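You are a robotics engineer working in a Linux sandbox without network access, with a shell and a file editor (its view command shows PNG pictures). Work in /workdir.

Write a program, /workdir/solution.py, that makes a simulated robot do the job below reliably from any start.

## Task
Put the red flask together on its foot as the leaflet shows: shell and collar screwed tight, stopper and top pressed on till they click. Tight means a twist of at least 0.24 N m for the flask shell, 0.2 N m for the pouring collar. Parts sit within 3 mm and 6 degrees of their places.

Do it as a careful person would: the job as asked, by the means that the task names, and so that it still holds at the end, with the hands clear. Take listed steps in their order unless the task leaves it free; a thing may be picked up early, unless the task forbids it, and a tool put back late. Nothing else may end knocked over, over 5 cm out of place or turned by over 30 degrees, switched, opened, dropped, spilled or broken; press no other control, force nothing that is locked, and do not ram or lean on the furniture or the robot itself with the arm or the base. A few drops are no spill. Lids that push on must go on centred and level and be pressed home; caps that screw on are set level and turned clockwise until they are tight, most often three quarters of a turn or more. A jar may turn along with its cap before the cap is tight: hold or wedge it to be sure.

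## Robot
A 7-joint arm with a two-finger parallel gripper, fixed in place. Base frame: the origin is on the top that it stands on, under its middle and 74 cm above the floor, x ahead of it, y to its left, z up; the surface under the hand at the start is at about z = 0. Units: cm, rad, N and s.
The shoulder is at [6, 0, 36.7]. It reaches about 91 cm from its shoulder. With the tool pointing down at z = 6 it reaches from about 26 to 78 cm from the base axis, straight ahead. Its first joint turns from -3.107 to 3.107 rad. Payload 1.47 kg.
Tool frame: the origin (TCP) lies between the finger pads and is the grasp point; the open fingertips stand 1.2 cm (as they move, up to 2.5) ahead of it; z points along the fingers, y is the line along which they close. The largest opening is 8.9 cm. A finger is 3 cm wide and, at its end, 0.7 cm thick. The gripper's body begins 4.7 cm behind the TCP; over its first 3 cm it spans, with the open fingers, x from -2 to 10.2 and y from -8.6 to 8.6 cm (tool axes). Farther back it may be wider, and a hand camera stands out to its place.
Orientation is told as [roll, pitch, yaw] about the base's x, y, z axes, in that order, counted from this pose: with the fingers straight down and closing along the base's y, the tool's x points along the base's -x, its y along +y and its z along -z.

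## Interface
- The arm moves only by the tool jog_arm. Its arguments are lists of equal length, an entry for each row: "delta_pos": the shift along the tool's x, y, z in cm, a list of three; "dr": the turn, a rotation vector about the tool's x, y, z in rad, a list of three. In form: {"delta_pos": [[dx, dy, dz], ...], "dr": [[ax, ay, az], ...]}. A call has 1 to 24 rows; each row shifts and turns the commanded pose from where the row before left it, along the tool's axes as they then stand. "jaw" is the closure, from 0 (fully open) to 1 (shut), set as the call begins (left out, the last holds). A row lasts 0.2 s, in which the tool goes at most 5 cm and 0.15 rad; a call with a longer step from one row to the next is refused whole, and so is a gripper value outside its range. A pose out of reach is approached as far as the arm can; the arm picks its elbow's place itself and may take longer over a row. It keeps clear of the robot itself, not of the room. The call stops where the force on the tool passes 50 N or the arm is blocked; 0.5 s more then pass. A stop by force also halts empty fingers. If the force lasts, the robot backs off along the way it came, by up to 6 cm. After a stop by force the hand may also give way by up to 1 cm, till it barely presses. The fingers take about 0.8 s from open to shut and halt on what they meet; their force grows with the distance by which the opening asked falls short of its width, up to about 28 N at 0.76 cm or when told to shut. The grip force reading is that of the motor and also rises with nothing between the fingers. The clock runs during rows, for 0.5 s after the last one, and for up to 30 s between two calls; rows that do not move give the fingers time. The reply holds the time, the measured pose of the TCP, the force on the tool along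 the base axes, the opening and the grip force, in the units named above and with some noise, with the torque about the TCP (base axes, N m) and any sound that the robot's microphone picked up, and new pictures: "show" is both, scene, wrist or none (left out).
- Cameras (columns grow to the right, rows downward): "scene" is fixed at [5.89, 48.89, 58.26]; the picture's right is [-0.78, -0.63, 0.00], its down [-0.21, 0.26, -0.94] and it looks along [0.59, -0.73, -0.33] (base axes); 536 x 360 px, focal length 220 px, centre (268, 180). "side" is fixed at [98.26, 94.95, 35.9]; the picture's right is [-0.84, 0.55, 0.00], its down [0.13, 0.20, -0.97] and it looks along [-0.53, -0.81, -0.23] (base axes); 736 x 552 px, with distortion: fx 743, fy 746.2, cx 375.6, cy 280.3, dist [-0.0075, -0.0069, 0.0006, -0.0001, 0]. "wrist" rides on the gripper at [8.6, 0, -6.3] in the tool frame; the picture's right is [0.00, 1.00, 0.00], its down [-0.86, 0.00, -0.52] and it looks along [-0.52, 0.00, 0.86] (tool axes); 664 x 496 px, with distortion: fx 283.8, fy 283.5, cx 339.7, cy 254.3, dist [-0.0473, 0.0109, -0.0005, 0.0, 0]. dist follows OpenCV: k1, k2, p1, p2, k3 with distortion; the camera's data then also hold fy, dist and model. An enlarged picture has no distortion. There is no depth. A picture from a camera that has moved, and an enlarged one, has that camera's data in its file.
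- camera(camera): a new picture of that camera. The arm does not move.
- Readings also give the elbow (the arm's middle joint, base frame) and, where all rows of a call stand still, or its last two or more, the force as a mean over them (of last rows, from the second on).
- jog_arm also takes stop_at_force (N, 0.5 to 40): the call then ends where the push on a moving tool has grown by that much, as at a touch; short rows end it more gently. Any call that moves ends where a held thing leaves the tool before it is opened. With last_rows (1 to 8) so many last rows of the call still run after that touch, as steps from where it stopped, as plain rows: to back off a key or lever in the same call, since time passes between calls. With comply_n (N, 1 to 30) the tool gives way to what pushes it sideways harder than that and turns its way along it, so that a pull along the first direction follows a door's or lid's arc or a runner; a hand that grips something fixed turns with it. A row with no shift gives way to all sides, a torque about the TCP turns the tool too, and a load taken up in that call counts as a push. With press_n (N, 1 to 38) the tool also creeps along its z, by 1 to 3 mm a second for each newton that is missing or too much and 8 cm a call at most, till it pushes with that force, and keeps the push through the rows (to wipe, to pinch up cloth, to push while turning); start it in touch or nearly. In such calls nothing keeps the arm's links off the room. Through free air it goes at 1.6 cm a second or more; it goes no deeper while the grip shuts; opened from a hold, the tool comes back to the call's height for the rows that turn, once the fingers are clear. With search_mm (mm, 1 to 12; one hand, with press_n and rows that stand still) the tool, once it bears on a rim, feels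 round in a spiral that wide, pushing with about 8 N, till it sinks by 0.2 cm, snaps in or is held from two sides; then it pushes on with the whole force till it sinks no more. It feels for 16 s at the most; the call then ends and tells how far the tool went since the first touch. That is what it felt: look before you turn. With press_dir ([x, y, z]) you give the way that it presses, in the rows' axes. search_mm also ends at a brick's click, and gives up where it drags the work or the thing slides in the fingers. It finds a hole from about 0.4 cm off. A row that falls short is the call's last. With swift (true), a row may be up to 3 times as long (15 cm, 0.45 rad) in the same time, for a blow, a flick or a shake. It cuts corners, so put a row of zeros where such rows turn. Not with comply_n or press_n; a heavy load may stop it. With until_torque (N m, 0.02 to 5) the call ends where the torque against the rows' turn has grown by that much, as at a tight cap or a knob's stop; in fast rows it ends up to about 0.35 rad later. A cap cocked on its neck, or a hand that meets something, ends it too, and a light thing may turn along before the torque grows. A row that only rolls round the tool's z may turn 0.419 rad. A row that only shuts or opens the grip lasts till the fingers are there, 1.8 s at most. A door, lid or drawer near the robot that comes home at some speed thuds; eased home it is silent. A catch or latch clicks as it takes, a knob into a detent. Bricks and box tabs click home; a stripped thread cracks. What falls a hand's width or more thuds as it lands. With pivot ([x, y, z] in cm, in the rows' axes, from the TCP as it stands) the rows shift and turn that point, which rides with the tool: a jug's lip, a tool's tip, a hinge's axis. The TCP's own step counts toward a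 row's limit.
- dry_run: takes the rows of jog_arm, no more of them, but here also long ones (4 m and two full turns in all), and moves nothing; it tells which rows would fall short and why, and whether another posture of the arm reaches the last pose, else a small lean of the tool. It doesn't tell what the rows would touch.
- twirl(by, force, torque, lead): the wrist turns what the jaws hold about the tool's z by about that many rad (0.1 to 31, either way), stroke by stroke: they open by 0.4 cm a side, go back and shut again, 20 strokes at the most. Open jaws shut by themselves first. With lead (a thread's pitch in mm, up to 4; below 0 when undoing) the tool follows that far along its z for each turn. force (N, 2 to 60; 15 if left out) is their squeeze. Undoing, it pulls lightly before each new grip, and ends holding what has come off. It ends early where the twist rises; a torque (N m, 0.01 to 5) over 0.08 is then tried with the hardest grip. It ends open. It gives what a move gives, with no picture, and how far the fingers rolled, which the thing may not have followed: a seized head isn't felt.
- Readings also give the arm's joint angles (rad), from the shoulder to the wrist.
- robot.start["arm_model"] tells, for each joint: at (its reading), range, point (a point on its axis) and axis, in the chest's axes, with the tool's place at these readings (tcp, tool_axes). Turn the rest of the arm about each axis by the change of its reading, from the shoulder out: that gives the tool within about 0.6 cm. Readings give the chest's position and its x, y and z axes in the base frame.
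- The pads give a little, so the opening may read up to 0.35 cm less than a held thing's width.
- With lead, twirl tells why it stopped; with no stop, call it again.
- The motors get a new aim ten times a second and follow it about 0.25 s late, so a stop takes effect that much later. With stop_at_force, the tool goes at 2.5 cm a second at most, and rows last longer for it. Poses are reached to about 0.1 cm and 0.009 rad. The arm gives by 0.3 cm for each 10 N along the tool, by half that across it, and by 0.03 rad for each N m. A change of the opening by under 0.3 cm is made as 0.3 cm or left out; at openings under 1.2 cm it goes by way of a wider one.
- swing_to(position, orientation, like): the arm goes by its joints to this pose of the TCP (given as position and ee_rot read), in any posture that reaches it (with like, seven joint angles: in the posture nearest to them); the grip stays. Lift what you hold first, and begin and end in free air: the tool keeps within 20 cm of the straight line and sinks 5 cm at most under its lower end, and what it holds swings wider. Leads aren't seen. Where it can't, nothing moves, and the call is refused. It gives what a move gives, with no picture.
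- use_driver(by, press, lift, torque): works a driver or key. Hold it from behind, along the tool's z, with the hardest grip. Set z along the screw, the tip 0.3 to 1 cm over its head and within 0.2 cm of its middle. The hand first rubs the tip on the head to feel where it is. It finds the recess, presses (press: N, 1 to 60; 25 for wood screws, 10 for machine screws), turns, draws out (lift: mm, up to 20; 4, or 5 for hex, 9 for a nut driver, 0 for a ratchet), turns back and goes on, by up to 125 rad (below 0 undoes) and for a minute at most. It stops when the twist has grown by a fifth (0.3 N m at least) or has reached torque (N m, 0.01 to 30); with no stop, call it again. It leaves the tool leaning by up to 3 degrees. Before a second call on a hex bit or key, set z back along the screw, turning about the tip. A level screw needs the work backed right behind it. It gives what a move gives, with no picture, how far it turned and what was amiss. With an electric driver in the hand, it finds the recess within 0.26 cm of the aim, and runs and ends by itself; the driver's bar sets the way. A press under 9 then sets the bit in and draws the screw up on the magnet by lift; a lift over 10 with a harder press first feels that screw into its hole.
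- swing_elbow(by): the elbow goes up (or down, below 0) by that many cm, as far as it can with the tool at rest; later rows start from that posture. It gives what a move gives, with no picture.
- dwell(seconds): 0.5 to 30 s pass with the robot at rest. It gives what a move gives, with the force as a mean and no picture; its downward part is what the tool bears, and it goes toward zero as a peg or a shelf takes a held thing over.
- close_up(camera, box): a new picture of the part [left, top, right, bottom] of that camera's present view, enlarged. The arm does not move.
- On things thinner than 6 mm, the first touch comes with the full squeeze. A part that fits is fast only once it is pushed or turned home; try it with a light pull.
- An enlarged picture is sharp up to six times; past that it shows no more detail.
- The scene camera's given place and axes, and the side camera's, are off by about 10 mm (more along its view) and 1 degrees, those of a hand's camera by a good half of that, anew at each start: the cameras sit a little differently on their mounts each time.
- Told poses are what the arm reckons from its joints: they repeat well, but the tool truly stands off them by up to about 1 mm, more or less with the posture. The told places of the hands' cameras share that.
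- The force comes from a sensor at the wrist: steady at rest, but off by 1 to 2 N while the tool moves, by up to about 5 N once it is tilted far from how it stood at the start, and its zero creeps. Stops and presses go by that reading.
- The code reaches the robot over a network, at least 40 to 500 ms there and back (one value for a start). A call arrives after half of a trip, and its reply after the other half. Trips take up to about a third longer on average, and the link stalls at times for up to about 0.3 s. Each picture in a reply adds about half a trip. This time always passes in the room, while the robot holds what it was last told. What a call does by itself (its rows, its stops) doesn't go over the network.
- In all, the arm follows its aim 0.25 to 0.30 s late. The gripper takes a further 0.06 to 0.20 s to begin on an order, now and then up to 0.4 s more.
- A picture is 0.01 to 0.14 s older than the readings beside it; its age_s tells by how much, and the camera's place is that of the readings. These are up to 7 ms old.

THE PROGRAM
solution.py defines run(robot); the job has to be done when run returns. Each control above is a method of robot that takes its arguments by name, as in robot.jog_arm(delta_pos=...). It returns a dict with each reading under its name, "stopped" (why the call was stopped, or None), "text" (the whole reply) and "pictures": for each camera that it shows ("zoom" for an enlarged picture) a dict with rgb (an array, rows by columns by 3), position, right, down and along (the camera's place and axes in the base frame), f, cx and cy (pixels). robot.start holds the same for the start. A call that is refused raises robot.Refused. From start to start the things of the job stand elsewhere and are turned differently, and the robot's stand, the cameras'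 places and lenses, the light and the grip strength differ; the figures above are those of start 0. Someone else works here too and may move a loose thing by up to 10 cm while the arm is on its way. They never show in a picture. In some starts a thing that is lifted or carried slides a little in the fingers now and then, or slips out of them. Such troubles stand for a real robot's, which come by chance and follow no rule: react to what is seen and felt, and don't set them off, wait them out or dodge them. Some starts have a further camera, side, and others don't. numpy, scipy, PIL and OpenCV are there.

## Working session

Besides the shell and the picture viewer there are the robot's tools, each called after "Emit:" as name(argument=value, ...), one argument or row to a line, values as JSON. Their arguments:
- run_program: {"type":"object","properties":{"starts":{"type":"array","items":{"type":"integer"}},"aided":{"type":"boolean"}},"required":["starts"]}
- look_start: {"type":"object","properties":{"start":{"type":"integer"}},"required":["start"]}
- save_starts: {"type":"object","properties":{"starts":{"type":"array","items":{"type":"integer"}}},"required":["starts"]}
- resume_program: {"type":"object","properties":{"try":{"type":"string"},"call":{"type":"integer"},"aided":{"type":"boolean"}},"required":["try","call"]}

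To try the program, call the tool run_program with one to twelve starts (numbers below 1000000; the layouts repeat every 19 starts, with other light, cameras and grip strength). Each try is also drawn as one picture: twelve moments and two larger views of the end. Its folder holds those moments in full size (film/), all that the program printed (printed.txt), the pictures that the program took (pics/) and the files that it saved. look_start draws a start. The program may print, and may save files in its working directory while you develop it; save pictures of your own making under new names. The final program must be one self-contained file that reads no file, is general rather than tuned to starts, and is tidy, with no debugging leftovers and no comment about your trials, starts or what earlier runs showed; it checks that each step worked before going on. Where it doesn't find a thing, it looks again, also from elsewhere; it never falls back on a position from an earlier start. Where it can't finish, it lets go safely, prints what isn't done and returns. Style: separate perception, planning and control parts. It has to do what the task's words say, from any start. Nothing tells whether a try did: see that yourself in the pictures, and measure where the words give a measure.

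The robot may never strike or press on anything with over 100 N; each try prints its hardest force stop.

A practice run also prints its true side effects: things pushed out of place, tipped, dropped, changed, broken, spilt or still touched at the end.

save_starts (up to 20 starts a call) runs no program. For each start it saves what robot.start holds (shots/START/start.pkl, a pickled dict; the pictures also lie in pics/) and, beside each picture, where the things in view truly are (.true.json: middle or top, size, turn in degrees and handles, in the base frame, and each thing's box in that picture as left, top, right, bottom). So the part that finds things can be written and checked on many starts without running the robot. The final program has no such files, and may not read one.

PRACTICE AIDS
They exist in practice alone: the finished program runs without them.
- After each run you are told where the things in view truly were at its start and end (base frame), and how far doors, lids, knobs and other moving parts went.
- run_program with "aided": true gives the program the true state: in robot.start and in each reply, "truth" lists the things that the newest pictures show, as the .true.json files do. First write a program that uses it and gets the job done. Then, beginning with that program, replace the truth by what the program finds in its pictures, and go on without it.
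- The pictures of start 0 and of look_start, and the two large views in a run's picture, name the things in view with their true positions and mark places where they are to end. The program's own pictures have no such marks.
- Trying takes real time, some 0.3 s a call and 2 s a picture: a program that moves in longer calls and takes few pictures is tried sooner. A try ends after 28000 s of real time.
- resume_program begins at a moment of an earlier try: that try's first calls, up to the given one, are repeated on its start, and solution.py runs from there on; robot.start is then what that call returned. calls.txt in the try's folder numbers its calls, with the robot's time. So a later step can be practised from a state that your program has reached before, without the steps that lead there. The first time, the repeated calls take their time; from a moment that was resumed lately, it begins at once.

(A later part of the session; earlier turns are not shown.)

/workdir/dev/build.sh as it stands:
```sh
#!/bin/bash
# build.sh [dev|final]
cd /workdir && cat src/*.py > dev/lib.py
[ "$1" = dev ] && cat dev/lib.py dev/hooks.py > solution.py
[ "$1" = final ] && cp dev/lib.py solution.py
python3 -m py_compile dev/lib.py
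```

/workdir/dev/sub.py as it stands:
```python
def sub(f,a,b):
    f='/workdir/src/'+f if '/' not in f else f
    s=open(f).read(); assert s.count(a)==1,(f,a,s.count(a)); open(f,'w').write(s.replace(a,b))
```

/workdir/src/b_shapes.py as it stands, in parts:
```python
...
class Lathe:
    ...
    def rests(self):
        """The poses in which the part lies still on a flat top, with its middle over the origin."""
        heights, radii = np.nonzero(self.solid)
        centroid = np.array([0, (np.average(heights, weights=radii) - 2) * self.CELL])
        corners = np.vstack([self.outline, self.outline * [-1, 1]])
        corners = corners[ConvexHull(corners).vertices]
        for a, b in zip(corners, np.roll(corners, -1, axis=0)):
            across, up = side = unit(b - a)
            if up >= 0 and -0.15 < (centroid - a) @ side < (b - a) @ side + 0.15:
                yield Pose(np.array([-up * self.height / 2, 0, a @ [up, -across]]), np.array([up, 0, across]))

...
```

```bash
        arm, ask = self.arm, width - HANDLING[shape].give
        if shape is SEAL:
            self.pinch_seal(ask)
        else:
            arm.open_to(ask)
        if abs(arm.opening - width) > 1.0:
            raise Mishap('the fingers did not close on it')
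        self.bench.note(shape)
        arm.hold(shape, pose)
        arm.follow([(arm.aim_tcp + 0.15 * k * Z, arm.aim_tool) for k in (1, 2, 3, 4, 5, 8, 12)], 1)
        self.scout.check_hold()
        self.scout.glance()

    def pick(self, shape):
        """Take an upright part, from the board or from the flask."""
        bench, handling = self.bench, HANDLING[shape]
        pose, opening = {**bench.loose, **bench.flask}[shape], opening_for(handling.width)
        yaw = best_yaw(bench, lambda a: top_grasp(bench, shape, pose, a), opening, [shape], bench.yaw)
        self.arm.open_to(opening)
        pose = self.straddle(shape, pose, lambda seen: top_grasp(bench, shape, seen, yaw),
                             shape.height - handling.tips + 2.2)
        self.lift(shape, pose, handling.width)

    def raise_up(self, shape):
        """Turn a fallen part towards upright, by as much as the hand can, and set it down."""
        bench, pose, opening = self.bench, self.bench.loose[shape], opening_for(2 * shape.radius)
        if pose.axis[2] < -0.9:
            yaw = best_yaw(bench, lambda a: leaning_grasp(bench, shape, pose, a), opening, [shape], bench.yaw)
        else:
            yaw = np.arctan2(-pose.axis[1], -pose.axis[0])
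        self.arm.open_to(opening)
        pose = self.straddle(shape, pose, lambda seen: leaning_grasp(bench, shape, seen, yaw),
                             shape.radius + 3.5)
        self.lift(shape, pose, 2 * shape.radius)
        tilt = self.arm.held_pose().tilt
        by = max(tilt - rest.tilt for rest in shape.rests() if tilt - rest.tilt < 1.95)
        self.put_down(min(LEAN_RANGE[0] + by, LEAN_RANGE[1]))

    def put_down(self, lean=None):
        """Rest the held part on a free spot of the board, and let go of it there."""
        arm, bench, (shape, pose) = self.arm, self.bench, self.arm.held
        if lean is None:
            lean = np.arcsin(arm.aim_tool[2, 0])
        tcp, tool = landing(bench, shape, pose, arm.opening + 1.5, lean)
        with suppress(Mishap):
            arm.travel(tcp + 2 * Z, tool)
        arm.feel(at_height(arm.aim_tcp, tcp[2] - 1.0), force=2.5, stride=0.25)
        if not arm.held:
            raise Mishap('it slipped out of the fingers')
        pose = arm.held_pose()
        arm.release()
        bench.note(shape, bench.loose, bench.settled(shape, pose))

    def carrying_pose(self, base, yaw):
        """The TCP and the tool's axes that hold the part upright with its underside at base."""
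        pose = self.arm.held[1]
        tool = turn(swing_between(tool_at(yaw) @ pose.axis, Z)) @ tool_at(yaw)
        return base - tool @ pose.base, tool

    def hold_over(self, place, yaw):
        """Bring the held part's underside to a place, upright."""
        goal = place
        for _ in range(3):
            self.arm.move(*self.carrying_pose(goal, yaw), stride=1.0)
            miss = at_height(place - self.arm.held_pose().base, 0)
            if np.linalg.norm(miss) < 0.08:
                break
            goal = goal + 0.6 * miss

    def lower(self, shape):
        """Lower the held part till it rests. Returns whether it went in far enough."""
        arm, handling, floor = self.arm, HANDLING[shape], self.bench.middle[2]
        lowest = {CUSHION: 0.3, SEAL: 14.3}.get(shape, handling.seat - 0.5)
        arm.feel(arm.aim_tcp + (floor + lowest - arm.held_pose().base[2]) * Z,
                 force=2 if shape is SEAL else 3, stride=0.5 if shape is SHELL else 0.25)
        if shape is not CUSHION and arm.held_pose().base[2] > floor + handling.rest:
            self.scout.check_hold()
        return shape is CUSHION or arm.held_pose().base[2] < floor + handling.rest

    def set_on(self, shape):
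        """Carry the held part to the flask, lower it till it rests there, and let go.

        Where it catches, it is raised a little and tried again, turned a little and slightly aside.
        """
        arm, bench = self.arm, self.bench
        rest = bench.home(shape, HANDLING[shape].rest).base
        yaw = best_yaw(bench, lambda a: self.carrying_pose(rest, a), arm.opening + 1.2, bench.flask, bench.yaw)
        arm.travel(*self.carrying_pose(at_height(rest, bench.flask_top + 1.4), yaw))
        self.scout.check_hold()
        height = bench.flask_top + 0.4
        for attempt in range(14):
            aside = 0.02 * max(attempt - 3, 0) * heading(2.4 * attempt)
            self.hold_over(at_height(rest + aside, height), yaw)
            if self.lower(shape):
                break
            height, yaw = arm.held_pose().base[2] + 0.35, yaw + 0.07
            arm.rise(0.35)
        else:
            raise Mishap('it does not go into its place')
        pose = bench.home(shape) if shape is CUSHION else arm.held_pose()
        arm.release(0.9 if shape in RUBBER else 1.5)
        arm.move(at_height(arm.aim_tcp, pose.at(shape.height + 3.8)[2]), tool_at(yaw), stride=1.5)
        if not self.scout.see_on_flask(shape, [pose]):
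            raise Mishap('it is not seen on the flask')


class Fastener:
    """Presses and screws parts home that rest on the flask. The hand starts and ends over it."""

    def __init__(self, arm, bench):
        self.arm, self.bench, self.clicked = arm, bench, set()

    def fasten(self, shape, again):
        """Returns whether the part's own sign was met: its twist, or its click."""
        arm = self.arm
        if again and shape not in SCREWED:
            arm.roll(np.pi / 2 if arm.joints[6] < 0 else -np.pi / 2)
        if shape is CUSHION:
            self.seat_cushion()
        elif shape is SEAL:
            self.press(self.bench.home(SEAL).at(SEAL.height), 3.8, 36 if again else 26)
        elif shape in SCREWED:
            return self.screw(shape)
        elif shape in LATCHED:
            if self.press(self.bench.flask[shape].at(shape.height), 0.8 * shape.radius - 0.3, 42):
                self.clicked.add(shape)
            arm.open_to(7.0)
            return shape in self.clicked
        return True

    def press(self, top, opening, limit):
        """Press straight down with the fingertips, till a click or a force. Returns whether it clicked."""
        arm = self.arm
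        arm.open_to(opening)
        arm.move_exactly(at_height(top, arm.aim_tcp[2]), tool_at(arm.yaw))
        arm.wait()
        unloaded, clicks = arm.force, arm.clicks
        if not arm.feel(at_height(arm.aim_tcp, top[2] + finger_reach(opening) - 1.0), force=2, stride=0.3):
            raise Mishap('the fingers found nothing to press')
        touch = arm.aim_tcp
        for _ in range(30):
            load = arm.force - unloaded
            if arm.clicks > clicks or load[2] > limit:
                break
            arm.push(at_height(0.7 * (top - arm.tcp) + 0.012 * load, -0.2))
        arm.move(at_height(touch, arm.tcp[2] + 0.1), stride=0.4)
        arm.rise(1.5, stride=0.5)
        return arm.clicks > clicks

    def seat_cushion(self):
        """Press the cushion down by its floor, drawing it to the middle of the foot."""
        arm, middle = self.arm, self.bench.middle
        floor = self.bench.flask[CUSHION].at(CUSHION_FLOOR)
        arm.open_to(0)
        arm.move_exactly(at_height(floor, arm.aim_tcp[2]), tool_at(arm.yaw))
        arm.feel(at_height(arm.aim_tcp, floor[2] + finger_reach(0) - 0.6), force=2, stride=0.25)
        if level_gap(floor, middle) > 0.15:
            arm.feel(at_height(middle + 0.3 * (middle - floor), arm.aim_tcp[2] - 0.1), force=6, stride=0.1)
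            arm.feel(arm.aim_tcp - 0.8 * Z, force=3, stride=0.2)
        arm.rise(2.5, stride=1.0)
        arm.open_to(6.0)

    def grip_thread(self, shape, wrist):
        """Take a screwed part from above, with the last joint at this angle. Returns the TCP."""
        arm, bench = self.arm, self.bench
        arm.open_to(HANDLING[shape].width + 1.6)
        arm.roll(wrist - arm.joints[6])
        pose = bench.home(shape, bench.flask[shape].base[2] - bench.middle[2])
        tcp, tool = top_grasp(bench, shape, pose, arm.yaw)
        arm.move_exactly(at_height(tcp, arm.aim_tcp[2]), tool)
        arm.feel(at_height(arm.aim_tcp, tcp[2] + 0.1))
        arm.open_to(0)
        return tcp

    def leave_thread(self, shape):
        arm = self.arm
        arm.open_to(HANDLING[shape].width + 1.6)
        arm.rise(shape.height - HANDLING[shape].tips + 1.5)
        arm.roll(wrist_angle(arm.tcp, arm.roomy_tool(arm.tcp)) - arm.joints[6])

    def screw(self, shape):
        """Start the thread under a light push, run it down, then turn on till the twist is felt."""
        arm, twist = self.arm, TWIST[shape]
        tcp = self.grip_thread(shape, -2.6)
        arm.roll(5.2, 0.3, press_n=4, until_torque=0.15)
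        for _ in range(3):
            if arm.twirl(20, twist):
                break
        arm.move_exactly(at_height(tcp, arm.aim_tcp[2]), tool_at(arm.yaw))
        if arm.joints[6] > 1.5:
            arm.roll(-2.0)
        arm.wait()
        unloaded = arm.twist
        arm.open_to(0)
        for _ in range(40):
            if arm.twist - unloaded >= twist:
                break
            arm.push(0 * Z, 0.02 if arm.twist - unloaded < 0.04 else 0.006)
        tight = arm.twist - unloaded >= twist
        self.leave_thread(shape)
        return tight

    def unscrew(self, shape):
        self.grip_thread(shape, 0.0)
        self.arm.twirl(-25, 0.8)
        self.leave_thread(shape)


class Job:
    """The leaflet's steps in their order, each checked before the next."""
    STEPS = 60

    def __init__(self, robot):
        self.bench = Bench()
        self.arm = Arm(robot, self.bench)
        self.scout = Scout(self.arm, Eyes(robot, self.arm), self.bench)
        self.carrier = Carrier(self.arm, self.scout, self.bench)
        self.fastener = Fastener(self.arm, self.bench)
        self.to_do, self.fastenings = list(HANDLING), Counter()

    def prepare(self):
        for _ in range(3):
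            try:
                return self.scout.survey()
            except Mishap as mishap:
                print(f'Survey: {mishap}; looking again.')
        raise Stuck('the work place could not be made out')

    def advance(self, shape):
        """Do the one thing that a part needs next."""
        arm, bench = self.arm, self.bench
        if arm.twisted and shape not in bench.flask:
            arm.untwist()
        if bench.lost:
            self.scout.locate_lost()
        elif shape in bench.loose and bench.loose[shape].tilt > FALLEN:
            self.carrier.raise_up(shape)
        elif shape in bench.loose or not bench.is_set_on(shape):
            self.carrier.pick(shape)
            self.carrier.set_on(shape)
        else:
            self.finish(shape)

    def finish(self, shape):
        """Fasten a part and check it. If that fails twice running, set the part on afresh."""
        arm, bench = self.arm, self.bench
        over = at_height(bench.home(shape).base, bench.flask_top + 3.8)
        if np.linalg.norm(arm.tcp - over) > 2:
            arm.hover(over)
        again = self.fastenings[shape] % 2 == 1
        self.fastenings[shape] += 1
        fastened = self.fastener.fasten(shape, again)
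        seated = self.scout.check_seat(shape)
        if seated and fastened:
            self.to_do.remove(shape)
        elif self.fastenings[shape] >= 6:
            raise Stuck(f'the {shape.name} does not go home')
        elif again and not seated and shape is not SEAL and shape not in self.fastener.clicked:
            if shape in SCREWED:
                self.fastener.unscrew(shape)
                self.scout.find_on_flask(shape)
            self.carrier.pick(shape)
            self.carrier.set_on(shape)

    def let_go(self):
        """Put down what is held, free the fingers and raise the hand."""
        arm = self.arm
        with suppress(Mishap):
            if arm.held:
                self.carrier.put_down()
        with suppress(Mishap):
            arm.release()
            arm.move(at_height(arm.aim_tcp, max(arm.aim_tcp[2] + 4, TRAVEL_HEIGHT)), stride=2.0)

    def assemble(self):
        self.prepare()
        for _ in range(self.STEPS):
            shape = self.to_do[0]
            try:
                self.advance(shape)
            except Mishap as mishap:
                print(f'The {shape.name}: {mishap}; looking again.')
                self.let_go()
                self.bench.lose(shape)
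            if not self.to_do:
                return
        raise Stuck('too many tries')


def run(robot):
    job = Job(robot)
    try:
        job.assemble()
        print('The flask is assembled.')
    except Stuck as reason:
        print(f'Not done: {", ".join(shape.name for shape in job.to_do)} ({reason}).')
    job.let_go()
EOF
cat > /tmp/p2.py <<'EOF'
import sys; sys.path.insert(0,'/workdir/dev')
from sub import sub
sub('d_planning.py','''    def may_lie(self''','''    def settled(self, shape, pose):
        """How a part comes to lie that is let go of at a pose, just over the board."""
        rest = min(shape.rests(), key=lambda rest: abs(rest.tilt - pose.tilt))
        return rest.moved(at_height(pose.at(shape.height / 2), self.middle[2]),
                          turn(np.arctan2(pose.axis[1], pose.axis[0]) * Z))

    def may_lie(self''')
sub('c_perception.py','''    base is roughly where the foot stands, and exactly how high. Returns the foot's pose and
    the largest misfit of a sighting.
''','''    base is roughly where the foot stands, and exactly how high. Returns the foot's pose.
''')
sub('c_perception.py','''    return Pose(base + [*unknowns[6:], 0]), max(np.linalg.norm(m) for m in misfits(unknowns))''','''    return Pose(base + [*unknowns[6:], 0])''')
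sub('c_perception.py','def search(views, shape, pose, span, slack, others=(), count=5):','def search(views, shape, pose, span, slack, count):')
sub('c_perception.py','def sweep(view, shape, pose, shifts, others=()):','def sweep(view, shape, pose, shifts):')
sub('c_perception.py','''    count = len(points)
    for other, other_pose in others:
        free = ~other.hides(other_pose, points, eye)
        points, ways = points[free], ways[free]
''','''    count = len(points)
''')
sub('c_perception.py','pose.moved([x, y, 0]), shifts, others)','pose.moved([x, y, 0]), shifts)')
EOF
python3 /tmp/p2.py
cat > dev/hooks.py <<'EOF'


# ---------------------------------------------------------------- dev hooks (not in the final file)
import time as _time, pickle as _pickle, traceback as _tb
_TRUE={'foot':'flask foot','cushion':'rubber cushion','liner':'glass liner','seal':'neck seal','shell':'flask shell','collar':'pouring collar','stopper':'flask stopper','top':'flask top'}
class _Spy:
    def __init__(s,robot):
        s.r=robot; s.start=robot.start; s.Refused=robot.Refused; s.n=0; s.f=open('log.txt','w'); s.truth={}; s.clock=0; s.job=None
    def log(s,*a): print(*a,file=s.f,flush=True)
    def __getattr__(s,name):
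        fn=getattr(s.r,name)
        def call(**kw):
            s.n+=1
            try: r=fn(**kw)
            except s.Refused as e: s.log(s.n,name,'REFUSED',e,str(kw)[:300]); raise
            for t in r.get('truth',[]):
                old=s.truth.get(t['name']); s.truth[t['name']]=t
                cur=_TRUE[s.job.to_do[0].name] if s.job and s.job.to_do else ''
                if old and t['name']!=cur and np.linalg.norm(np.subtract(old['centre'],t['centre']))>0.5: s.log('   TRUEMOVE',t['name'],old['centre'],t['centre'],t.get('tilt'),'during',cur)
            k={a:b for a,b in kw.items() if a not in('delta_pos','dr','camera')}
            if 'delta_pos' in kw: k['n']=len(kw['delta_pos'])
            k=' '.join(f'{a}={np.round(b,2).tolist() if not isinstance(b,str) else b}' for a,b in k.items())
            if 'position' in r and 'ee_rot' in r:
                s.clock=r['clock']
                extra=[l[:110] for l in r['text'].split('\n') if l.split(':')[0] not in('clock','position','ee_rot','ft_force','wrist_torque','width','gripper_force','joint angles','elbow','chest position','chest axes',"joints allow a turn about the tool's z of",'truth','mean force')]
                extra=['TOUCH' if 'changed by as much' in l else l for l in extra]
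                s.log(f"{s.n} {name[:5]} {k} t={r['clock']} p={r['position']} e={r['ee_rot']} F={r['ft_force']} Tz={r['wrist_torque'][2]} w={r['width']} g={r['gripper_force']} j7={r['joint angles'][6]}".replace(', ',','),*extra)
            elif name=='dry_run': s.log(s.n,name,r['text'][:200].replace('\n',' | '))
            return r
        return call
_run=run
def run(robot):
    global fit_pose,search,has_gone
    spy=_Spy(robot); fit0=fit_pose; search0=search; gone0=has_gone; fits=[]; t0=_time.process_time(); quiet=[]
    def fit_pose(v,shape,pose,slides,tilts=(),others=()):
        f=fit0(v,shape,pose,slides,tilts,others)
        t=spy.truth.get(_TRUE.get(shape.name)); mid=f.pose.at(shape.height/2)
        err='' if not t else 'err %s tilt %s'%(np.round(mid-t['centre'],2).tolist(),t['tilt'])
        if quiet:
            spy.log(f'   GLANCE@{spy.n} {shape.name} {f.support:.2f} scale {v.scale(mid):.1f} {err}'); return f
        spy.log(f'   FIT@{spy.n} {shape.name} {f.support:.2f} base {np.round(f.pose.base,2).tolist()} axis {np.round(f.pose.axis,3).tolist()} moved {np.round(v.tool.T@(f.pose.base-pose.base),2).tolist()} {err}')
        if f.support<0.53 or not t or np.linalg.norm(mid-t['centre'])>0.3 or f.pose.tilt>0.1:
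            im=v.rgb.copy(); P,_=shape.edges(f.pose,v.eye,0.3); P=P[v.shows(P,others)]
            for u in v.project(P): cv2.circle(im,(int(u[0]*16),int(u[1]*16)),20,(0,255,0) if f.support>0.5 else (255,0,255),-1,cv2.LINE_AA,4)
            cv2.putText(im,f'{spy.n} {shape.name} {f.support:.2f}',(5,30),0,1,(0,0,255),2)
            cv2.imwrite(f'fit_{spy.n:03d}_{len(fits):03d}.jpg',im[...,::-1],[1,80])
        fits.append(dict(n=spy.n,shape=shape.name,support=f.support,guess=(pose.base,pose.axis),pose=(f.pose.base,f.pose.axis),slides=slides,tilts=tilts,others=[(a.name,b.base,b.axis) for a,b in others],tcp=v.tcp,tool=v.tool,w=v.opening,error=v.mount.error.copy(),eye=v.told_eye,focal=v.focal,centre=v.centre,truth=t))
        return f
    def has_gone(*a):
        quiet.append(1)
        try: return gone0(*a)
        finally: quiet.pop()
    def wrap_(fn,name):
        def w(self,*a,**k):
            if isinstance(self,Job): spy.job=self
            spy.log('==',name,*[getattr(x,'name','') for x in a],f'(call {spy.n})')
            try: r=fn(self,*a,**k)
            except (Mishap,Stuck) as e: spy.log('!!',name,repr(e)); raise
            if name=='survey': spy.log('   MOUNT',np.round(self.eyes.mount.error,3),'foot',self.bench.middle,'back',self.bench.back)
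            if name in('check_seat','fasten'): spy.log('   ->',name,r)
            if name=='likely_places': spy.log('   PLACES',[(*np.round(p.base,1).tolist(),*np.round(p.axis,1).tolist()) for p in r])
            return r
        return w
    for cls in (Job,Scout,Carrier,Fastener):
        for name in ('prepare','survey','pick','set_on','fasten','check_seat','locate','likely_places','find_on_flask','raise_up','put_down','let_go','unscrew'):
            if hasattr(cls,name): setattr(cls,name,wrap_(getattr(cls,name),name))
    if '_trouble' in globals(): _trouble(spy)
    try: _run(spy)
    finally: _pickle.dump(fits,open('fits.pkl','wb')); spy.log('cpu',_time.process_time()-t0)
EOF
dev/build.sh dev && cd dev && OMP_NUM_THREADS=1 python3 -c "
from lib import *
for s in HANDLING: print(s.name,[(round(np.degrees(r.tilt)),np.round(r.base,2).tolist()) for r in s.rests()])
"
```

```text
cushion [(90, [-0.9, 0.0, 2.29]), (180, [-0.0, 0.0, 1.8]), (0, [-0.0, 0.0, 0.0])]
liner [(90, [-6.85, 0.0, 2.79]), (180, [-0.0, 0.0, 13.7]), (0, [-0.0, 0.0, 0.0])]
seal [(0, [-0.0, 0.0, 0.0]), (90, [-0.3, 0.0, 2.25]), (180, [-0.0, 0.0, 0.6])]
shell [(0, [-0.0, 0.0, 0.0]), (90, [-7.4, 0.0, 3.67]), (180, [-0.0, 0.0, 14.8])]
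collar [(0, [-0.0, 0.0, 0.0]), (107, [-1.25, 0.0, 2.99]), (180, [-0.0, 0.0, 2.6])]
stopper [(0, [-0.0, 0.0, 0.0]), (77, [-1.76, 0.0, 1.21]), (90, [-1.8, 0.0, 1.7]), (135, [-1.27, 0.0, 3.61]), (180, [-0.0, 0.0, 3.6])]
top [(0, [-0.0, 0.0, 0.0]), (90, [-2.4, 0.0, 2.96]), (180, [-0.0, 0.0, 4.8])]
```

```bash
cd /workdir && python3 - <<'EOF'
import sys; sys.path.insert(0,'/workdir/dev')
from sub import sub
sub('b_shapes.py','''            if up >= 0 and -0.15 < (centroid - a) @ side < (b - a) @ side + 0.15:''','''            length = (b - a) @ side
            if up >= 0 and length > 0.5 and -0.15 < (centroid - a) @ side < length + 0.15:''')
EOF
dev/build.sh dev
```

```text
(no output)
```

Emit:
run_program(
  starts=[38,43,14,48],
  aided=true,
)

```text
start 38: the program ran to its end; ended at 530 s after 299 calls; force stops 0; side effects: none; picture: runs/029_start38/film.png
truly, at the start (base frame, cm): rubber cushion middle [54.0, 32.3, 3.3], turned -135.0 degrees; glass liner middle [44.4, 5.8, 9.3], turned -135.0 degrees; neck seal middle [60.7, 38.3, 3.7], turned -135.0 degrees; flask shell middle [36.6, -2.0, 9.8], turned -135.0 degrees; pouring collar middle [35.6, 14.6, 3.7], turned -135.0 degrees; flask stopper middle [29.2, 8.3, 4.2], turned -135.0 degrees; flask top middle [63.9, 28.1, 4.8], turned -135.0 degrees; flask foot middle [49.0, 18.9, 3.5], turned -135.0 degrees; flask board middle [49.0, 18.9, 1.8], turned -135.0 degrees
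truly, at the end (base frame, cm): rubber cushion middle [49.0, 18.9, 3.8], turned -135.0 degrees; glass liner middle [49.0, 18.8, 10.2], turned -69.0 degrees; neck seal middle [49.0, 18.8, 15.9], turned -138.0 degrees; flask shell middle [49.0, 18.9, 10.8], turned -137.0 degrees; pouring collar middle [49.0, 18.9, 17.9], turned -180.0 degrees; flask stopper middle [49.0, 18.9, 19.1], turned -135.0 degrees; flask top middle [49.0, 18.9, 19.5], turned -134.0 degrees; flask foot middle [49.0, 18.9, 3.5], turned -137.0 degrees; flask board middle [49.0, 18.9, 1.8], turned -135.0 degrees; flask leaflet middle [82.5, 15.0, 13.3], turned -136.0 degrees
The flask is assembled.

start 43: the program ran to its end; ended at 506 s after 311 calls; force stops 0; side effects: none; picture: runs/029_start43/film.png
truly, at the start (base frame, cm): rubber cushion middle [54.0, 25.2, 3.3], turned -135.0 degrees; glass liner middle [44.4, -1.3, 9.3], turned -135.0 degrees; neck seal middle [60.7, 31.2, 3.7], turned -135.0 degrees; flask shell middle [36.6, -9.1, 9.8], turned -135.0 degrees; pouring collar middle [35.6, 7.6, 3.7], turned -135.0 degrees; flask stopper middle [29.2, 1.2, 4.2], turned -135.0 degrees; flask top middle [63.9, 21.0, 4.8], turned -135.0 degrees; flask foot middle [49.0, 11.8, 3.5], turned -135.0 degrees; flask board middle [49.0, 11.8, 1.8], turned -135.0 degrees; flask leaflet middle [84.9, 11.0, 13.3], turned -133.0 degrees
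truly, at the end (base frame, cm): rubber cushion middle [49.0, 11.8, 3.8], turned -137.0 degrees; glass liner middle [49.0, 11.7, 10.2], turned -73.0 degrees; neck seal middle [49.1, 11.7, 15.9], turned -140.0 degrees; flask shell middle [49.0, 11.8, 10.8], turned -136.0 degrees; pouring collar middle [49.0, 11.8, 17.9], turned 178.0 degrees; flask stopper middle [49.0, 11.8, 19.1], turned -142.0 degrees; flask top middle [49.0, 11.8, 19.5], turned -134.0 degrees; flask foot middle [49.0, 11.8, 3.5], turned -137.0 degrees; flask board middle [49.0, 11.8, 1.8], turned -135.0 degrees; flask leaflet middle [84.9, 11.0, 13.3], turned -133.0 degrees
The stopper: it is no longer where it was; looking again.
The flask is assembled.

start 14: the program ran to its end; ended at 925 s after 444 calls; force stops 0; side effects: none; picture: runs/029_start14/film.png
truly, at the start (base frame, cm): rubber cushion middle [54.0, 25.2, 3.3], turned -135.0 degrees; glass liner middle [44.4, -1.3, 9.3], turned -135.0 degrees; neck seal middle [60.7, 31.2, 3.7], turned -135.0 degrees; flask shell middle [36.6, -9.1, 9.8], turned -135.0 degrees; pouring collar middle [35.6, 7.6, 3.7], turned -135.0 degrees; flask stopper middle [29.2, 1.2, 4.2], turned -135.0 degrees; flask top middle [63.9, 21.0, 4.8], turned -135.0 degrees; flask foot middle [49.0, 11.8, 3.5], turned -135.0 degrees; flask board middle [49.0, 11.8, 1.8], turned -135.0 degrees
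truly, at the end (base frame, cm): rubber cushion middle [49.0, 11.8, 3.8], turned -148.0 degrees; glass liner middle [49.0, 11.9, 10.2], turned -61.0 degrees; neck seal middle [48.9, 11.9, 15.9], turned -136.0 degrees; flask shell middle [49.0, 11.8, 10.8], turned -137.0 degrees; pouring collar middle [49.0, 11.8, 17.9], turned -175.0 degrees; flask stopper middle [49.0, 11.8, 19.1], turned -135.0 degrees; flask top middle [49.0, 11.8, 19.5], turned -135.0 degrees; flask foot middle [49.0, 11.8, 3.5], turned -137.0 degrees; flask board middle [49.0, 11.8, 1.8], turned -135.0 degrees; flask leaflet middle [86.8, 11.4, 13.3], turned -135.0 degrees
The cushion: it slipped out of the fingers; looking again.
The cushion: it is no longer where it was; looking again.
The cushion: it is no longer where it was; looking again.
The cushion: it is not seen in the fingers; looking again.
The flask is assembled.

start 48: the program ran to its end; ended at 579 s after 345 calls; force stops 0; side effects: none; picture: runs/029_start48/film.png
truly, at the start (base frame, cm): rubber cushion middle [57.5, 28.8, 3.3], turned -135.0 degrees; glass liner middle [47.9, 2.3, 9.3], turned -135.0 degrees; neck seal middle [64.2, 34.8, 3.7], turned -135.0 degrees; flask shell middle [40.2, -5.5, 9.8], turned -135.0 degrees; pouring collar middle [39.1, 11.1, 3.7], turned -135.0 degrees; flask stopper middle [32.7, 4.7, 4.2], turned -135.0 degrees; flask top middle [67.4, 24.5, 4.8], turned -135.0 degrees; flask foot middle [52.5, 15.3, 3.5], turned -135.0 degrees; flask board middle [52.5, 15.3, 1.8], turned -135.0 degrees
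truly, at the end (base frame, cm): rubber cushion middle [52.5, 15.4, 3.8], turned -137.0 degrees; glass liner middle [52.6, 15.4, 10.2], turned -69.0 degrees; neck seal middle [52.6, 15.3, 15.9], turned -136.0 degrees; flask shell middle [52.6, 15.3, 10.8], turned -136.0 degrees; pouring collar middle [52.6, 15.3, 17.9], turned -180.0 degrees; flask stopper middle [52.6, 15.3, 19.1], turned -135.0 degrees; flask top middle [52.6, 15.3, 19.5], turned -135.0 degrees; flask foot middle [52.5, 15.3, 3.5], turned -137.0 degrees; flask board middle [52.5, 15.3, 1.8], turned -135.0 degrees; flask leaflet middle [90.0, 14.6, 13.3], turned -135.0 degrees
The shell: it slipped out of the fingers; looking again.
The flask is assembled.
```

```bash
cd /workdir && grep -v "^[0-9]* \(jog_a\|dwell\)\|GLANCE" runs/029_start14/log.txt | awk '/== pick cushion/{f=1} /== pick liner/{f=0} f' | cut -c1-200 | head -80; grep -n "left the tool\|thud" runs/029_start14/log.txt runs/029_start48/log.txt | cut -c1-260
```

```text
== pick cushion (call 37)
   FIT@42 cushion 0.65 base [53.97, 25.22, 2.39] axis [0.0, 0.0, 1.0] moved [0.2, 0.0, -0.04] err [-0.03, 0.02, -0.01] tilt 0
   FIT@45 cushion 0.61 base [53.96, 25.21, 2.42] axis [0.0, 0.0, 1.0] moved [0.0, -0.02, -0.02] err [-0.04, 0.01, 0.02] tilt 0
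   FIT@48 cushion 0.62 base [53.96, 25.29, 4.24] axis [0.005, -0.001, 1.0] moved [0.07, 0.03, -0.07] err [-0.04, -0.01, 0.04] tilt 0
== set_on cushion (call 49)
!! set_on Mishap('it slipped out of the fingers')
== let_go (call 50)
== locate cushion (call 52)
== likely_places cushion  (call 59)
   PLACES [(52.1, 20.5, 2.4, 0.0, 0.0, 1.0), (52.3, 20.5, 4.2, 0.0, 0.0, -1.0), (51.3, 35.9, 2.3, 0.7, -0.7, 0.0), (22.1, 2.6, 4.7, -0.6, 0.8, 0.0), (57.3, 41.7, 2.3, 0.7, -0.7, 0.0)]
   FIT@61 cushion 0.67 base [52.17, 20.66, 2.39] axis [0.0, 0.0, 1.0] moved [0.08, 0.17, 0.04] err [-0.03, -0.04, -0.01] tilt 0
   FIT@63 cushion 0.67 base [52.17, 20.68, 4.23] axis [0.0, 0.0, -1.0] moved [0.24, 0.04, -0.0] err [-0.03, -0.02, 0.03] tilt 0
   FIT@65 cushion 0.15 base [52.19, 34.76, 2.3] axis [0.732, -0.681, 0.019] moved [-1.47, -0.12, 0.02] err [0.65, 13.44, -0.98] tilt 0
   FIT@67 cushion 0.18 base [21.04, 3.12, 4.71] axis [-0.623, 0.782, 0.016] moved [1.1, -0.38, 0.01] err [-31.72, -16.88, 1.43] tilt 0
   FIT@69 cushion 0.15 base [57.98, 40.5, 2.3] axis [0.727, -0.686, 0.016] moved [-1.37, -0.31, 0.02] err [6.43, 19.18, -0.98] tilt 0
== pick cushion (call 69)
   FIT@74 cushion 0.12 base [52.83, 20.6, 2.4] axis [0.0, 0.0, 1.0] moved [-0.05, 0.66, -0.02] err [-4.37, 3.7, 0.0] tilt 0
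!! pick Mishap('it is no longer where it was')
== let_go (call 74)
== locate cushion (call 76)
== likely_places cushion  (call 83)
   PLACES [(57.1, 16.7, 2.4, 0.0, 0.0, 1.0), (57.3, 16.5, 4.2, 0.0, 0.0, -1.0), (23.1, 3.4, 4.7, -0.6, 0.8, 0.0), (50.7, 35.5, 2.3, 0.7, -0.7, 0.0), (57.7, 42.1, 2.3, 0.7, -0.7, 0.0)]
   FIT@85 cushion 0.69 base [57.23, 16.85, 2.4] axis [0.0, 0.0, 1.0] moved [0.04, 0.2, 0.03] err [0.03, -0.05, -0.0] tilt 0
   FIT@87 cushion 0.70 base [57.23, 16.85, 4.23] axis [0.0, 0.0, -1.0] moved [0.32, 0.2, -0.0] err [0.03, -0.05, 0.03] tilt 0
   FIT@89 cushion 0.18 base [21.85, 3.86, 4.71] axis [-0.589, 0.808, 0.012] moved [1.19, -0.56, 0.01] err [-35.88, -12.31, 1.42] tilt 0
   FIT@91 cushion 0.16 base [51.73, 34.33, 2.32] axis [0.726, -0.687, 0.01] moved [-1.59, -0.04, 0.0] err [-4.82, 16.81, -0.97] tilt 0
   FIT@93 cushion 0.16 base [58.37, 40.93, 2.31] axis [0.733, -0.68, 0.016] moved [-1.34, -0.29, 0.01] err [1.83, 23.42, -0.97] tilt 0
== raise_up cushion (call 93)
   FIT@98 cushion 0.56 base [57.29, 16.88, 4.27] axis [0.0, 0.0, -1.0] moved [-0.06, 0.05, -0.01] err [0.09, -0.02, 0.07] tilt 0
   FIT@102 cushion 0.48 base [57.27, 16.91, 4.31] axis [0.0, 0.0, -1.0] moved [0.01, 0.02, -0.05] err [0.07, 0.01, 0.11] tilt 0
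   FIT@106 cushion 0.61 base [57.28, 16.89, 6.12] axis [-0.018, 0.01, -1.0] moved [-0.01, 0.01, 0.05] err [0.07, -0.0, 0.02] tilt 0
== put_down  (call 107)
115 swing position=[46.0,5.0,36.0] orientation=[0.0,0.0,-0.78] like=[0.12,-0.2,0.0,2.2,0.0,1.2,-2.24] t=242.5 p=[45.97,5.06,35.94] e=[-0.002,-0.002,-0.773] F=[-0.3,-0.6,0.4] Tz=0.02 w=5.88 g=0.1 j7=-2
== raise_up cushion (call 115)
   FIT@121 cushion 0.42 base [50.68, 27.25, 4.64] axis [0.69, -0.724, 0.001] moved [-0.07, -0.0, 0.14] err [-0.1, 0.1, 0.04] tilt 90
!! raise_up Mishap('it is no longer where it was')
== let_go (call 121)
== locate cushion (call 123)
== likely_places cushion  (call 131)
   PLACES [(50.7, 27.1, 4.7, 0.7, -0.7, 0.0), (51.9, 25.6, 4.7, -0.6, 0.8, 0.0), (22.1, 2.4, 4.7, -0.6, 0.8, 0.0), (51.3, 36.1, 2.3, 0.7, -0.7, 0.0), (24.7, 10.3, 2.3, 0.7, -0.7, 0.0)]
   FIT@133 cushion 0.56 base [50.74, 27.19, 4.64] axis [0.688, -0.726, 0.02] moved [-0.0, 0.13, 0.08] err [-0.04, 0.03, 0.06] tilt 90
   FIT@135 cushion 0.63 base [52.03, 25.81, 4.65] axis [-0.688, 0.726, -0.002] moved [0.05, 0.26, 0.07] err [0.01, -0.04, 0.05] tilt 90
   FIT@137 cushion 0.18 base [20.88, 2.93, 4.7] axis [-0.552, 0.834, 0.01] moved [1.23, -0.49, 0.03] err [-31.02, -22.82, 0.11] tilt 90
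   FIT@139 cushion 0.16 base [52.47, 35.02, 2.32] axis [0.635, -0.772, 0.012] moved [-1.62, 0.13, -0.0] err [1.64, 7.83, -2.27] tilt 90
   FIT@141 cushion 0.20 base [25.44, 9.28, 2.34] axis [0.7, -0.714, -0.018] moved [-1.28, -0.14, -0.02] err [-25.33, -17.86, -2.28] tilt 90
== raise_up cushion (call 141)
   FIT@146 cushion 0.65 base [52.05, 25.81, 4.63] axis [-0.688, 0.725, 0.003] moved [0.0, 0.02, 0.02] err [0.03, -0.03, 0.03] tilt 90
   FIT@150 cushion 0.63 base [52.06, 25.83, 4.64] axis [-0.688, 0.726, -0.001] moved [-0.01, 0.02, -0.01] err [0.04, -0.02, 0.04] tilt 90
   FIT@153 cushion 0.56 base [51.98, 25.9, 6.52] axis [-0.688, 0.726, -0.014] moved [0.09, -0.03, -0.15] err [-0.14, 0.05, 0.01] tilt 90
== put_down  (call 154)
162 swing position=[46.0,5.0,36.0] orientation=[0.0,0.0,-0.78] like=[0.12,-0.2,0.0,2.2,0.0,1.2,-2.24] t=359.8 p=[46.01,5.06,35.96] e=[0.002,-0.003,-0.78] F=[0.2,-0.7,0.2] Tz=0.02 w=5.84 g=0.0 j7=-2.23
== pick cushion (call 162)
   FIT@167 cushion 0.64 base [51.52, 26.53, 2.41] axis [0.0, 0.0, 1.0] moved [-0.08, -0.01, 0.02] err [0.02, 0.03, 0.01] tilt 0
   FIT@170 cushion 0.62 base [51.48, 26.54, 2.41] axis [0.0, 0.0, 1.0] moved [0.03, -0.02, 0.0] err [-0.02, 0.04, 0.01] tilt 0
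   FIT@174 cushion 0.57 base [51.35, 26.57, 4.29] axis [0.008, -0.006, 1.0] moved [0.08, -0.04, -0.1] err [-0.05, 0.07, 0.09] tilt 0
== set_on cushion (call 175)
   FIT@177 cushion 0.26 base [48.49, 12.4, 5.29] axis [0.068, -0.063, 0.996] moved [0.77, 0.03, 0.71] err [-0.45, 0.64, 2.18] tilt 5
   FIT@177 cushion 0.24 base [48.6, 12.2, 5.32] axis [-0.051, 0.056, 0.997] moved [0.85, -0.03, 0.69] err [-0.45, 0.55, 2.22] tilt 5
   FIT@177 cushion 0.28 base [48.54, 12.27, 5.13] axis [0.067, -0.064, 0.996] moved [0.35, -0.03, 0.91] err [-0.4, 0.51, 2.02] tilt 5
   FIT@177 cushion 0.33 base [48.59, 12.22, 4.27] axis [-0.013, 0.017, 1.0] moved [0.58, -0.03, 0.92] err [-0.42, 0.53, 1.17] tilt 5
   FIT@177 cushion 0.36 base [48.74, 12.07, 4.51] axis [-0.152, 0.158, 0.976] moved [0.66, -0.02, 0.7] err [-0.4, 0.51, 1.39] tilt 5
   FIT@177 cushion 0.32 base [48.57, 12.43, 4.69] axis [0.185, -0.185, 0.965] moved [0.45, 0.1, 0.54] err [-0.27, 0.56, 1.56] tilt 5
!! set_on Mishap('it is not seen in the fingers')
== let_go (call 177)
== put_down (call 177)
!! put_down Mishap('it slipped out of the fingers')
== locate cushion (call 181)
== likely_places cushion  (call 188)
   PLACES [(50.5, 34.9, 2.3, 0.7, -0.7, 0.0), (57.5, 42.1, 2.3, 0.7, -0.7, 0.0), (25.3, 10.7, 2.3, 0.7, -0.7, 0.0), (18.7, 4.7, 2.3, 0.7, -0.7, 0.0), (54.9, 39.7, 2.3, 0.7, -0.7, 0.0)]
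   FIT@190 cushion 0.16 base [51.6, 34.14, 2.31] axis [0.706, -0.708, 0.013] moved [-1.34, 0.31, 0.01] err [3.14, 21.81, -1.48] tilt 0
   FIT@192 cushion 0.17 base [57.24, 41.83, 2.3] axis [0.667, -0.745, 0.015] moved [-0.05, -0.34, 0.02] err [8.74, 29.46, -1.48] tilt 0
   FIT@194 cushion 0.18 base [26.42, 10.21, 2.33] axis [0.738, -0.675, -0.005] moved [-1.17, 0.5, -0.0] err [-22.01, -2.1, -1.48] tilt 0
   FIT@196 cushion 0.19 base [19.97, 3.98, 2.35] axis [0.628, -0.778, -0.011] moved [-1.43, 0.45, -0.02] err [-28.56, -8.42, -1.46] tilt 0
   FIT@198 cushion 0.15 base [55.88, 38.49, 2.32] axis [0.715, -0.699, 0.01] moved [-1.58, -0.09, 0.01] err [7.43, 26.17, -1.47] tilt 0
== find_on_flask cushion (call 198)
   FIT@200 cushion 0.68 base [49.05, 11.67, 2.89] axis [0.002, 0.001, 1.0] moved [-0.11, -0.04, 0.04] err [-0.05, -0.03, -0.01] tilt 0
== fasten cushion  (call 200)
   -> fasten True
== check_seat cushion (call 206)
   FIT@208 cushion 0.65 base [49.07, 11.68, 2.89] axis [0.0, 0.002, 1.0] moved [-0.12, -0.03, 0.04] err [-0.03, -0.02, -0.01] tilt 0
runs/029_start14/log.txt:78:50 jog_a n=10 t=79.8 p=[50.79,16.51,9.28] e=[0.005,0.0,-0.801] F=[-0.4,0.3,0.5] Tz=-0.01 w=4.4 g=0.1 j7=-1.883 stopped in row 8: the held thing left the tool; the commanded pose is now the measured one
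runs/029_start14/log.txt:242:178 jog_a n=10 t=382.4 p=[49.26,13.14,9.2] e=[0.004,-0.009,-0.805] F=[-0.3,-0.8,0.2] Tz=0.01 w=4.4 g=0.0 j7=-1.953 stopped in row 1: the held thing left the tool; the commanded pose is now the measured one
runs/029_start14/log.txt:358:275 jog_a n=5 t=552.6 p=[49.13,11.66,18.64] e=[0.002,-0.004,-0.801] F=[-0.2,-0.7,2.1] Tz=0.01 w=3.76 g=0.1 j7=-2.173 stopped in row 5: the held thing left the tool; the commanded pose is now the measured one
runs/029_start48/log.txt:192:145 jog_a n=5 t=172.9 p=[52.61,15.54,18.61] e=[0.0,0.004,-0.803] F=[0.1,-0.2,1.1] Tz=0.01 w=3.77 g=0.3 j7=-1.895 stopped in row 5: the held thing left the tool; the commanded pose is now the measured one
runs/029_start48/log.txt:215:163 jog_a n=22 t=192.5 p=[45.83,4.33,20.39] e=[0.007,-0.003,-0.805] F=[0.0,-0.2,-0.1] Tz=0.01 w=1.48 g=2.0 j7=-2.244 stopped in row 7: the held thing left the tool; the commanded pose is now the measured one
```

```bash
cd /workdir && grep -v "^[0-9]* \(jog_a\|dwell\)\|GLANCE" runs/029_start48/log.txt | awk '/== pick shell/{f=1} /== pick collar/{f=0} f' | cut -c1-200 | head -40; grep -h GLANCE runs/029*/log.txt | awk '{print $3,$2,$5,$7,$8,$9}' | sort -n | head -12; grep -h GLANCE runs/029*/log.txt | wc -l; grep TRUEMOVE runs/029*/log.txt; tail -qn1 runs/029*/log.txt
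```

```text
== pick shell (call 149)
   FIT@154 shell 0.71 base [40.14, -5.32, 2.48] axis [0.0, 0.0, 1.0] moved [-0.45, -0.04, -0.17] err [-0.06, 0.18, 0.08] tilt 0
   FIT@158 shell 0.73 base [40.14, -5.33, 2.44] axis [0.0, 0.0, 1.0] moved [-0.01, -0.01, 0.04] err [-0.06, 0.17, 0.04] tilt 0
   FIT@161 shell 0.72 base [40.15, -5.35, 4.26] axis [0.007, 0.005, 1.0] moved [-0.01, -0.06, -0.01] err [0.0, 0.19, 0.06] tilt 0
== set_on shell (call 162)
!! set_on Mishap('it slipped out of the fingers')
== let_go (call 163)
== locate shell (call 165)
== likely_places shell  (call 172)
   PLACES [(44.0, 1.3, 2.4, 0.0, 0.0, 1.0), (44.0, 2.1, 17.2, 0.0, 0.0, -1.0), (31.6, 30.0, 3.6, 0.7, -0.7, 0.0), (27.6, 26.2, 3.6, 0.7, -0.7, 0.0), (20.0, 19.0, 3.6, 0.7, -0.7, 0.0)]
   FIT@174 shell 0.71 base [44.27, 1.44, 2.49] axis [0.0, 0.0, 1.0] moved [-0.1, 0.27, -0.12] err [-0.03, 0.14, 0.09] tilt 0
   FIT@176 shell 0.31 base [44.21, 1.7, 17.14] axis [0.0, 0.0, -1.0] moved [-0.45, -0.16, 0.03] err [-0.09, 0.4, -0.06] tilt 0
   FIT@178 shell 0.20 base [32.52, 31.09, 3.39] axis [0.695, -0.719, 0.03] moved [0.16, 1.37, 0.26] err [-6.64, 24.47, -6.19] tilt 0
   FIT@180 shell 0.16 base [27.68, 26.84, 3.32] axis [0.703, -0.711, 0.027] moved [0.42, 0.45, 0.32] err [-11.42, 20.28, -6.29] tilt 0
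   FIT@182 shell 0.15 base [20.12, 19.49, 3.49] axis [0.712, -0.701, 0.026] moved [0.28, 0.38, 0.15] err [-18.9, 13.0, -6.11] tilt 0
== pick shell (call 182)
   FIT@187 shell 0.70 base [44.27, 1.47, 2.49] axis [0.0, 0.0, 1.0] moved [0.02, 0.02, -0.0] err [-0.03, 0.17, 0.09] tilt 0
   FIT@191 shell 0.71 base [44.28, 1.44, 2.44] axis [0.0, 0.0, 1.0] moved [-0.03, -0.02, 0.06] err [-0.02, 0.14, 0.04] tilt 0
   FIT@194 shell 0.72 base [44.3, 1.4, 4.27] axis [0.005, 0.003, 1.0] moved [-0.0, 0.01, -0.03] err [-0.06, 0.23, 0.07] tilt 0
== set_on shell (call 195)
   FIT@197 shell 0.72 base [52.53, 15.46, 18.34] axis [0.008, 0.003, 1.0] moved [0.02, 0.01, 0.02] err [-0.11, 0.18, 0.04] tilt 0
   FIT@203 shell 0.74 base [52.45, 15.46, 4.38] axis [0.005, 0.001, 1.0] moved [0.08, 0.03, -0.04] err [-0.12, 0.17, 0.08] tilt 0
== fasten shell  (call 203)
210 twirl by=20 force=25 torque=0.36 lead=3.0 t=358.5 p=[52.54,15.38,19.22] e=[-0.003,-0.009,-2.344] F=[0.0,-0.2,-0.1] Tz=0.0 w=6.41 g=0.0 j7=-0.424 fingers rolled: 13.404 strokes: 7 stopped: the twis
   -> fasten True
== check_seat shell (call 222)
   FIT@224 shell 0.74 base [52.4, 15.49, 3.48] axis [0.005, 0.001, 1.0] moved [0.12, -0.04, -0.11] err [-0.06, 0.2, 0.08] tilt 0
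   -> check_seat True
0.35 stopper 12.4 [-0.01, 0.05, 0.12]
0.36 liner 8.5 [-0.35, -0.15, -0.04]
0.37 cushion 10.5 [-0.07, 0.07, 0.02]
0.37 liner 8.3 [-0.31, -0.35, -0.21]
0.39 collar 10.8 [-0.14, 0.08, -0.02]
0.40 cushion 12.4 [-0.04, -0.04, 0.09]
0.41 liner 9.7 [-0.4, -0.22, -0.14]
0.42 liner 9.9 [-0.01, -0.12, -0.06]
0.43 liner 11.2 [0.02, 0.06, -0.01]
0.43 stopper 10.1 [0.04, 0.07, 0.12]
0.43 stopper 10.8 [0.04, 0.02, 0.1]
0.44 liner 11.3 [-0.0, 0.02, -0.04]
138
cpu 213.760749961
cpu 35.20104084
cpu 36.843834038
cpu 326.463422016
```

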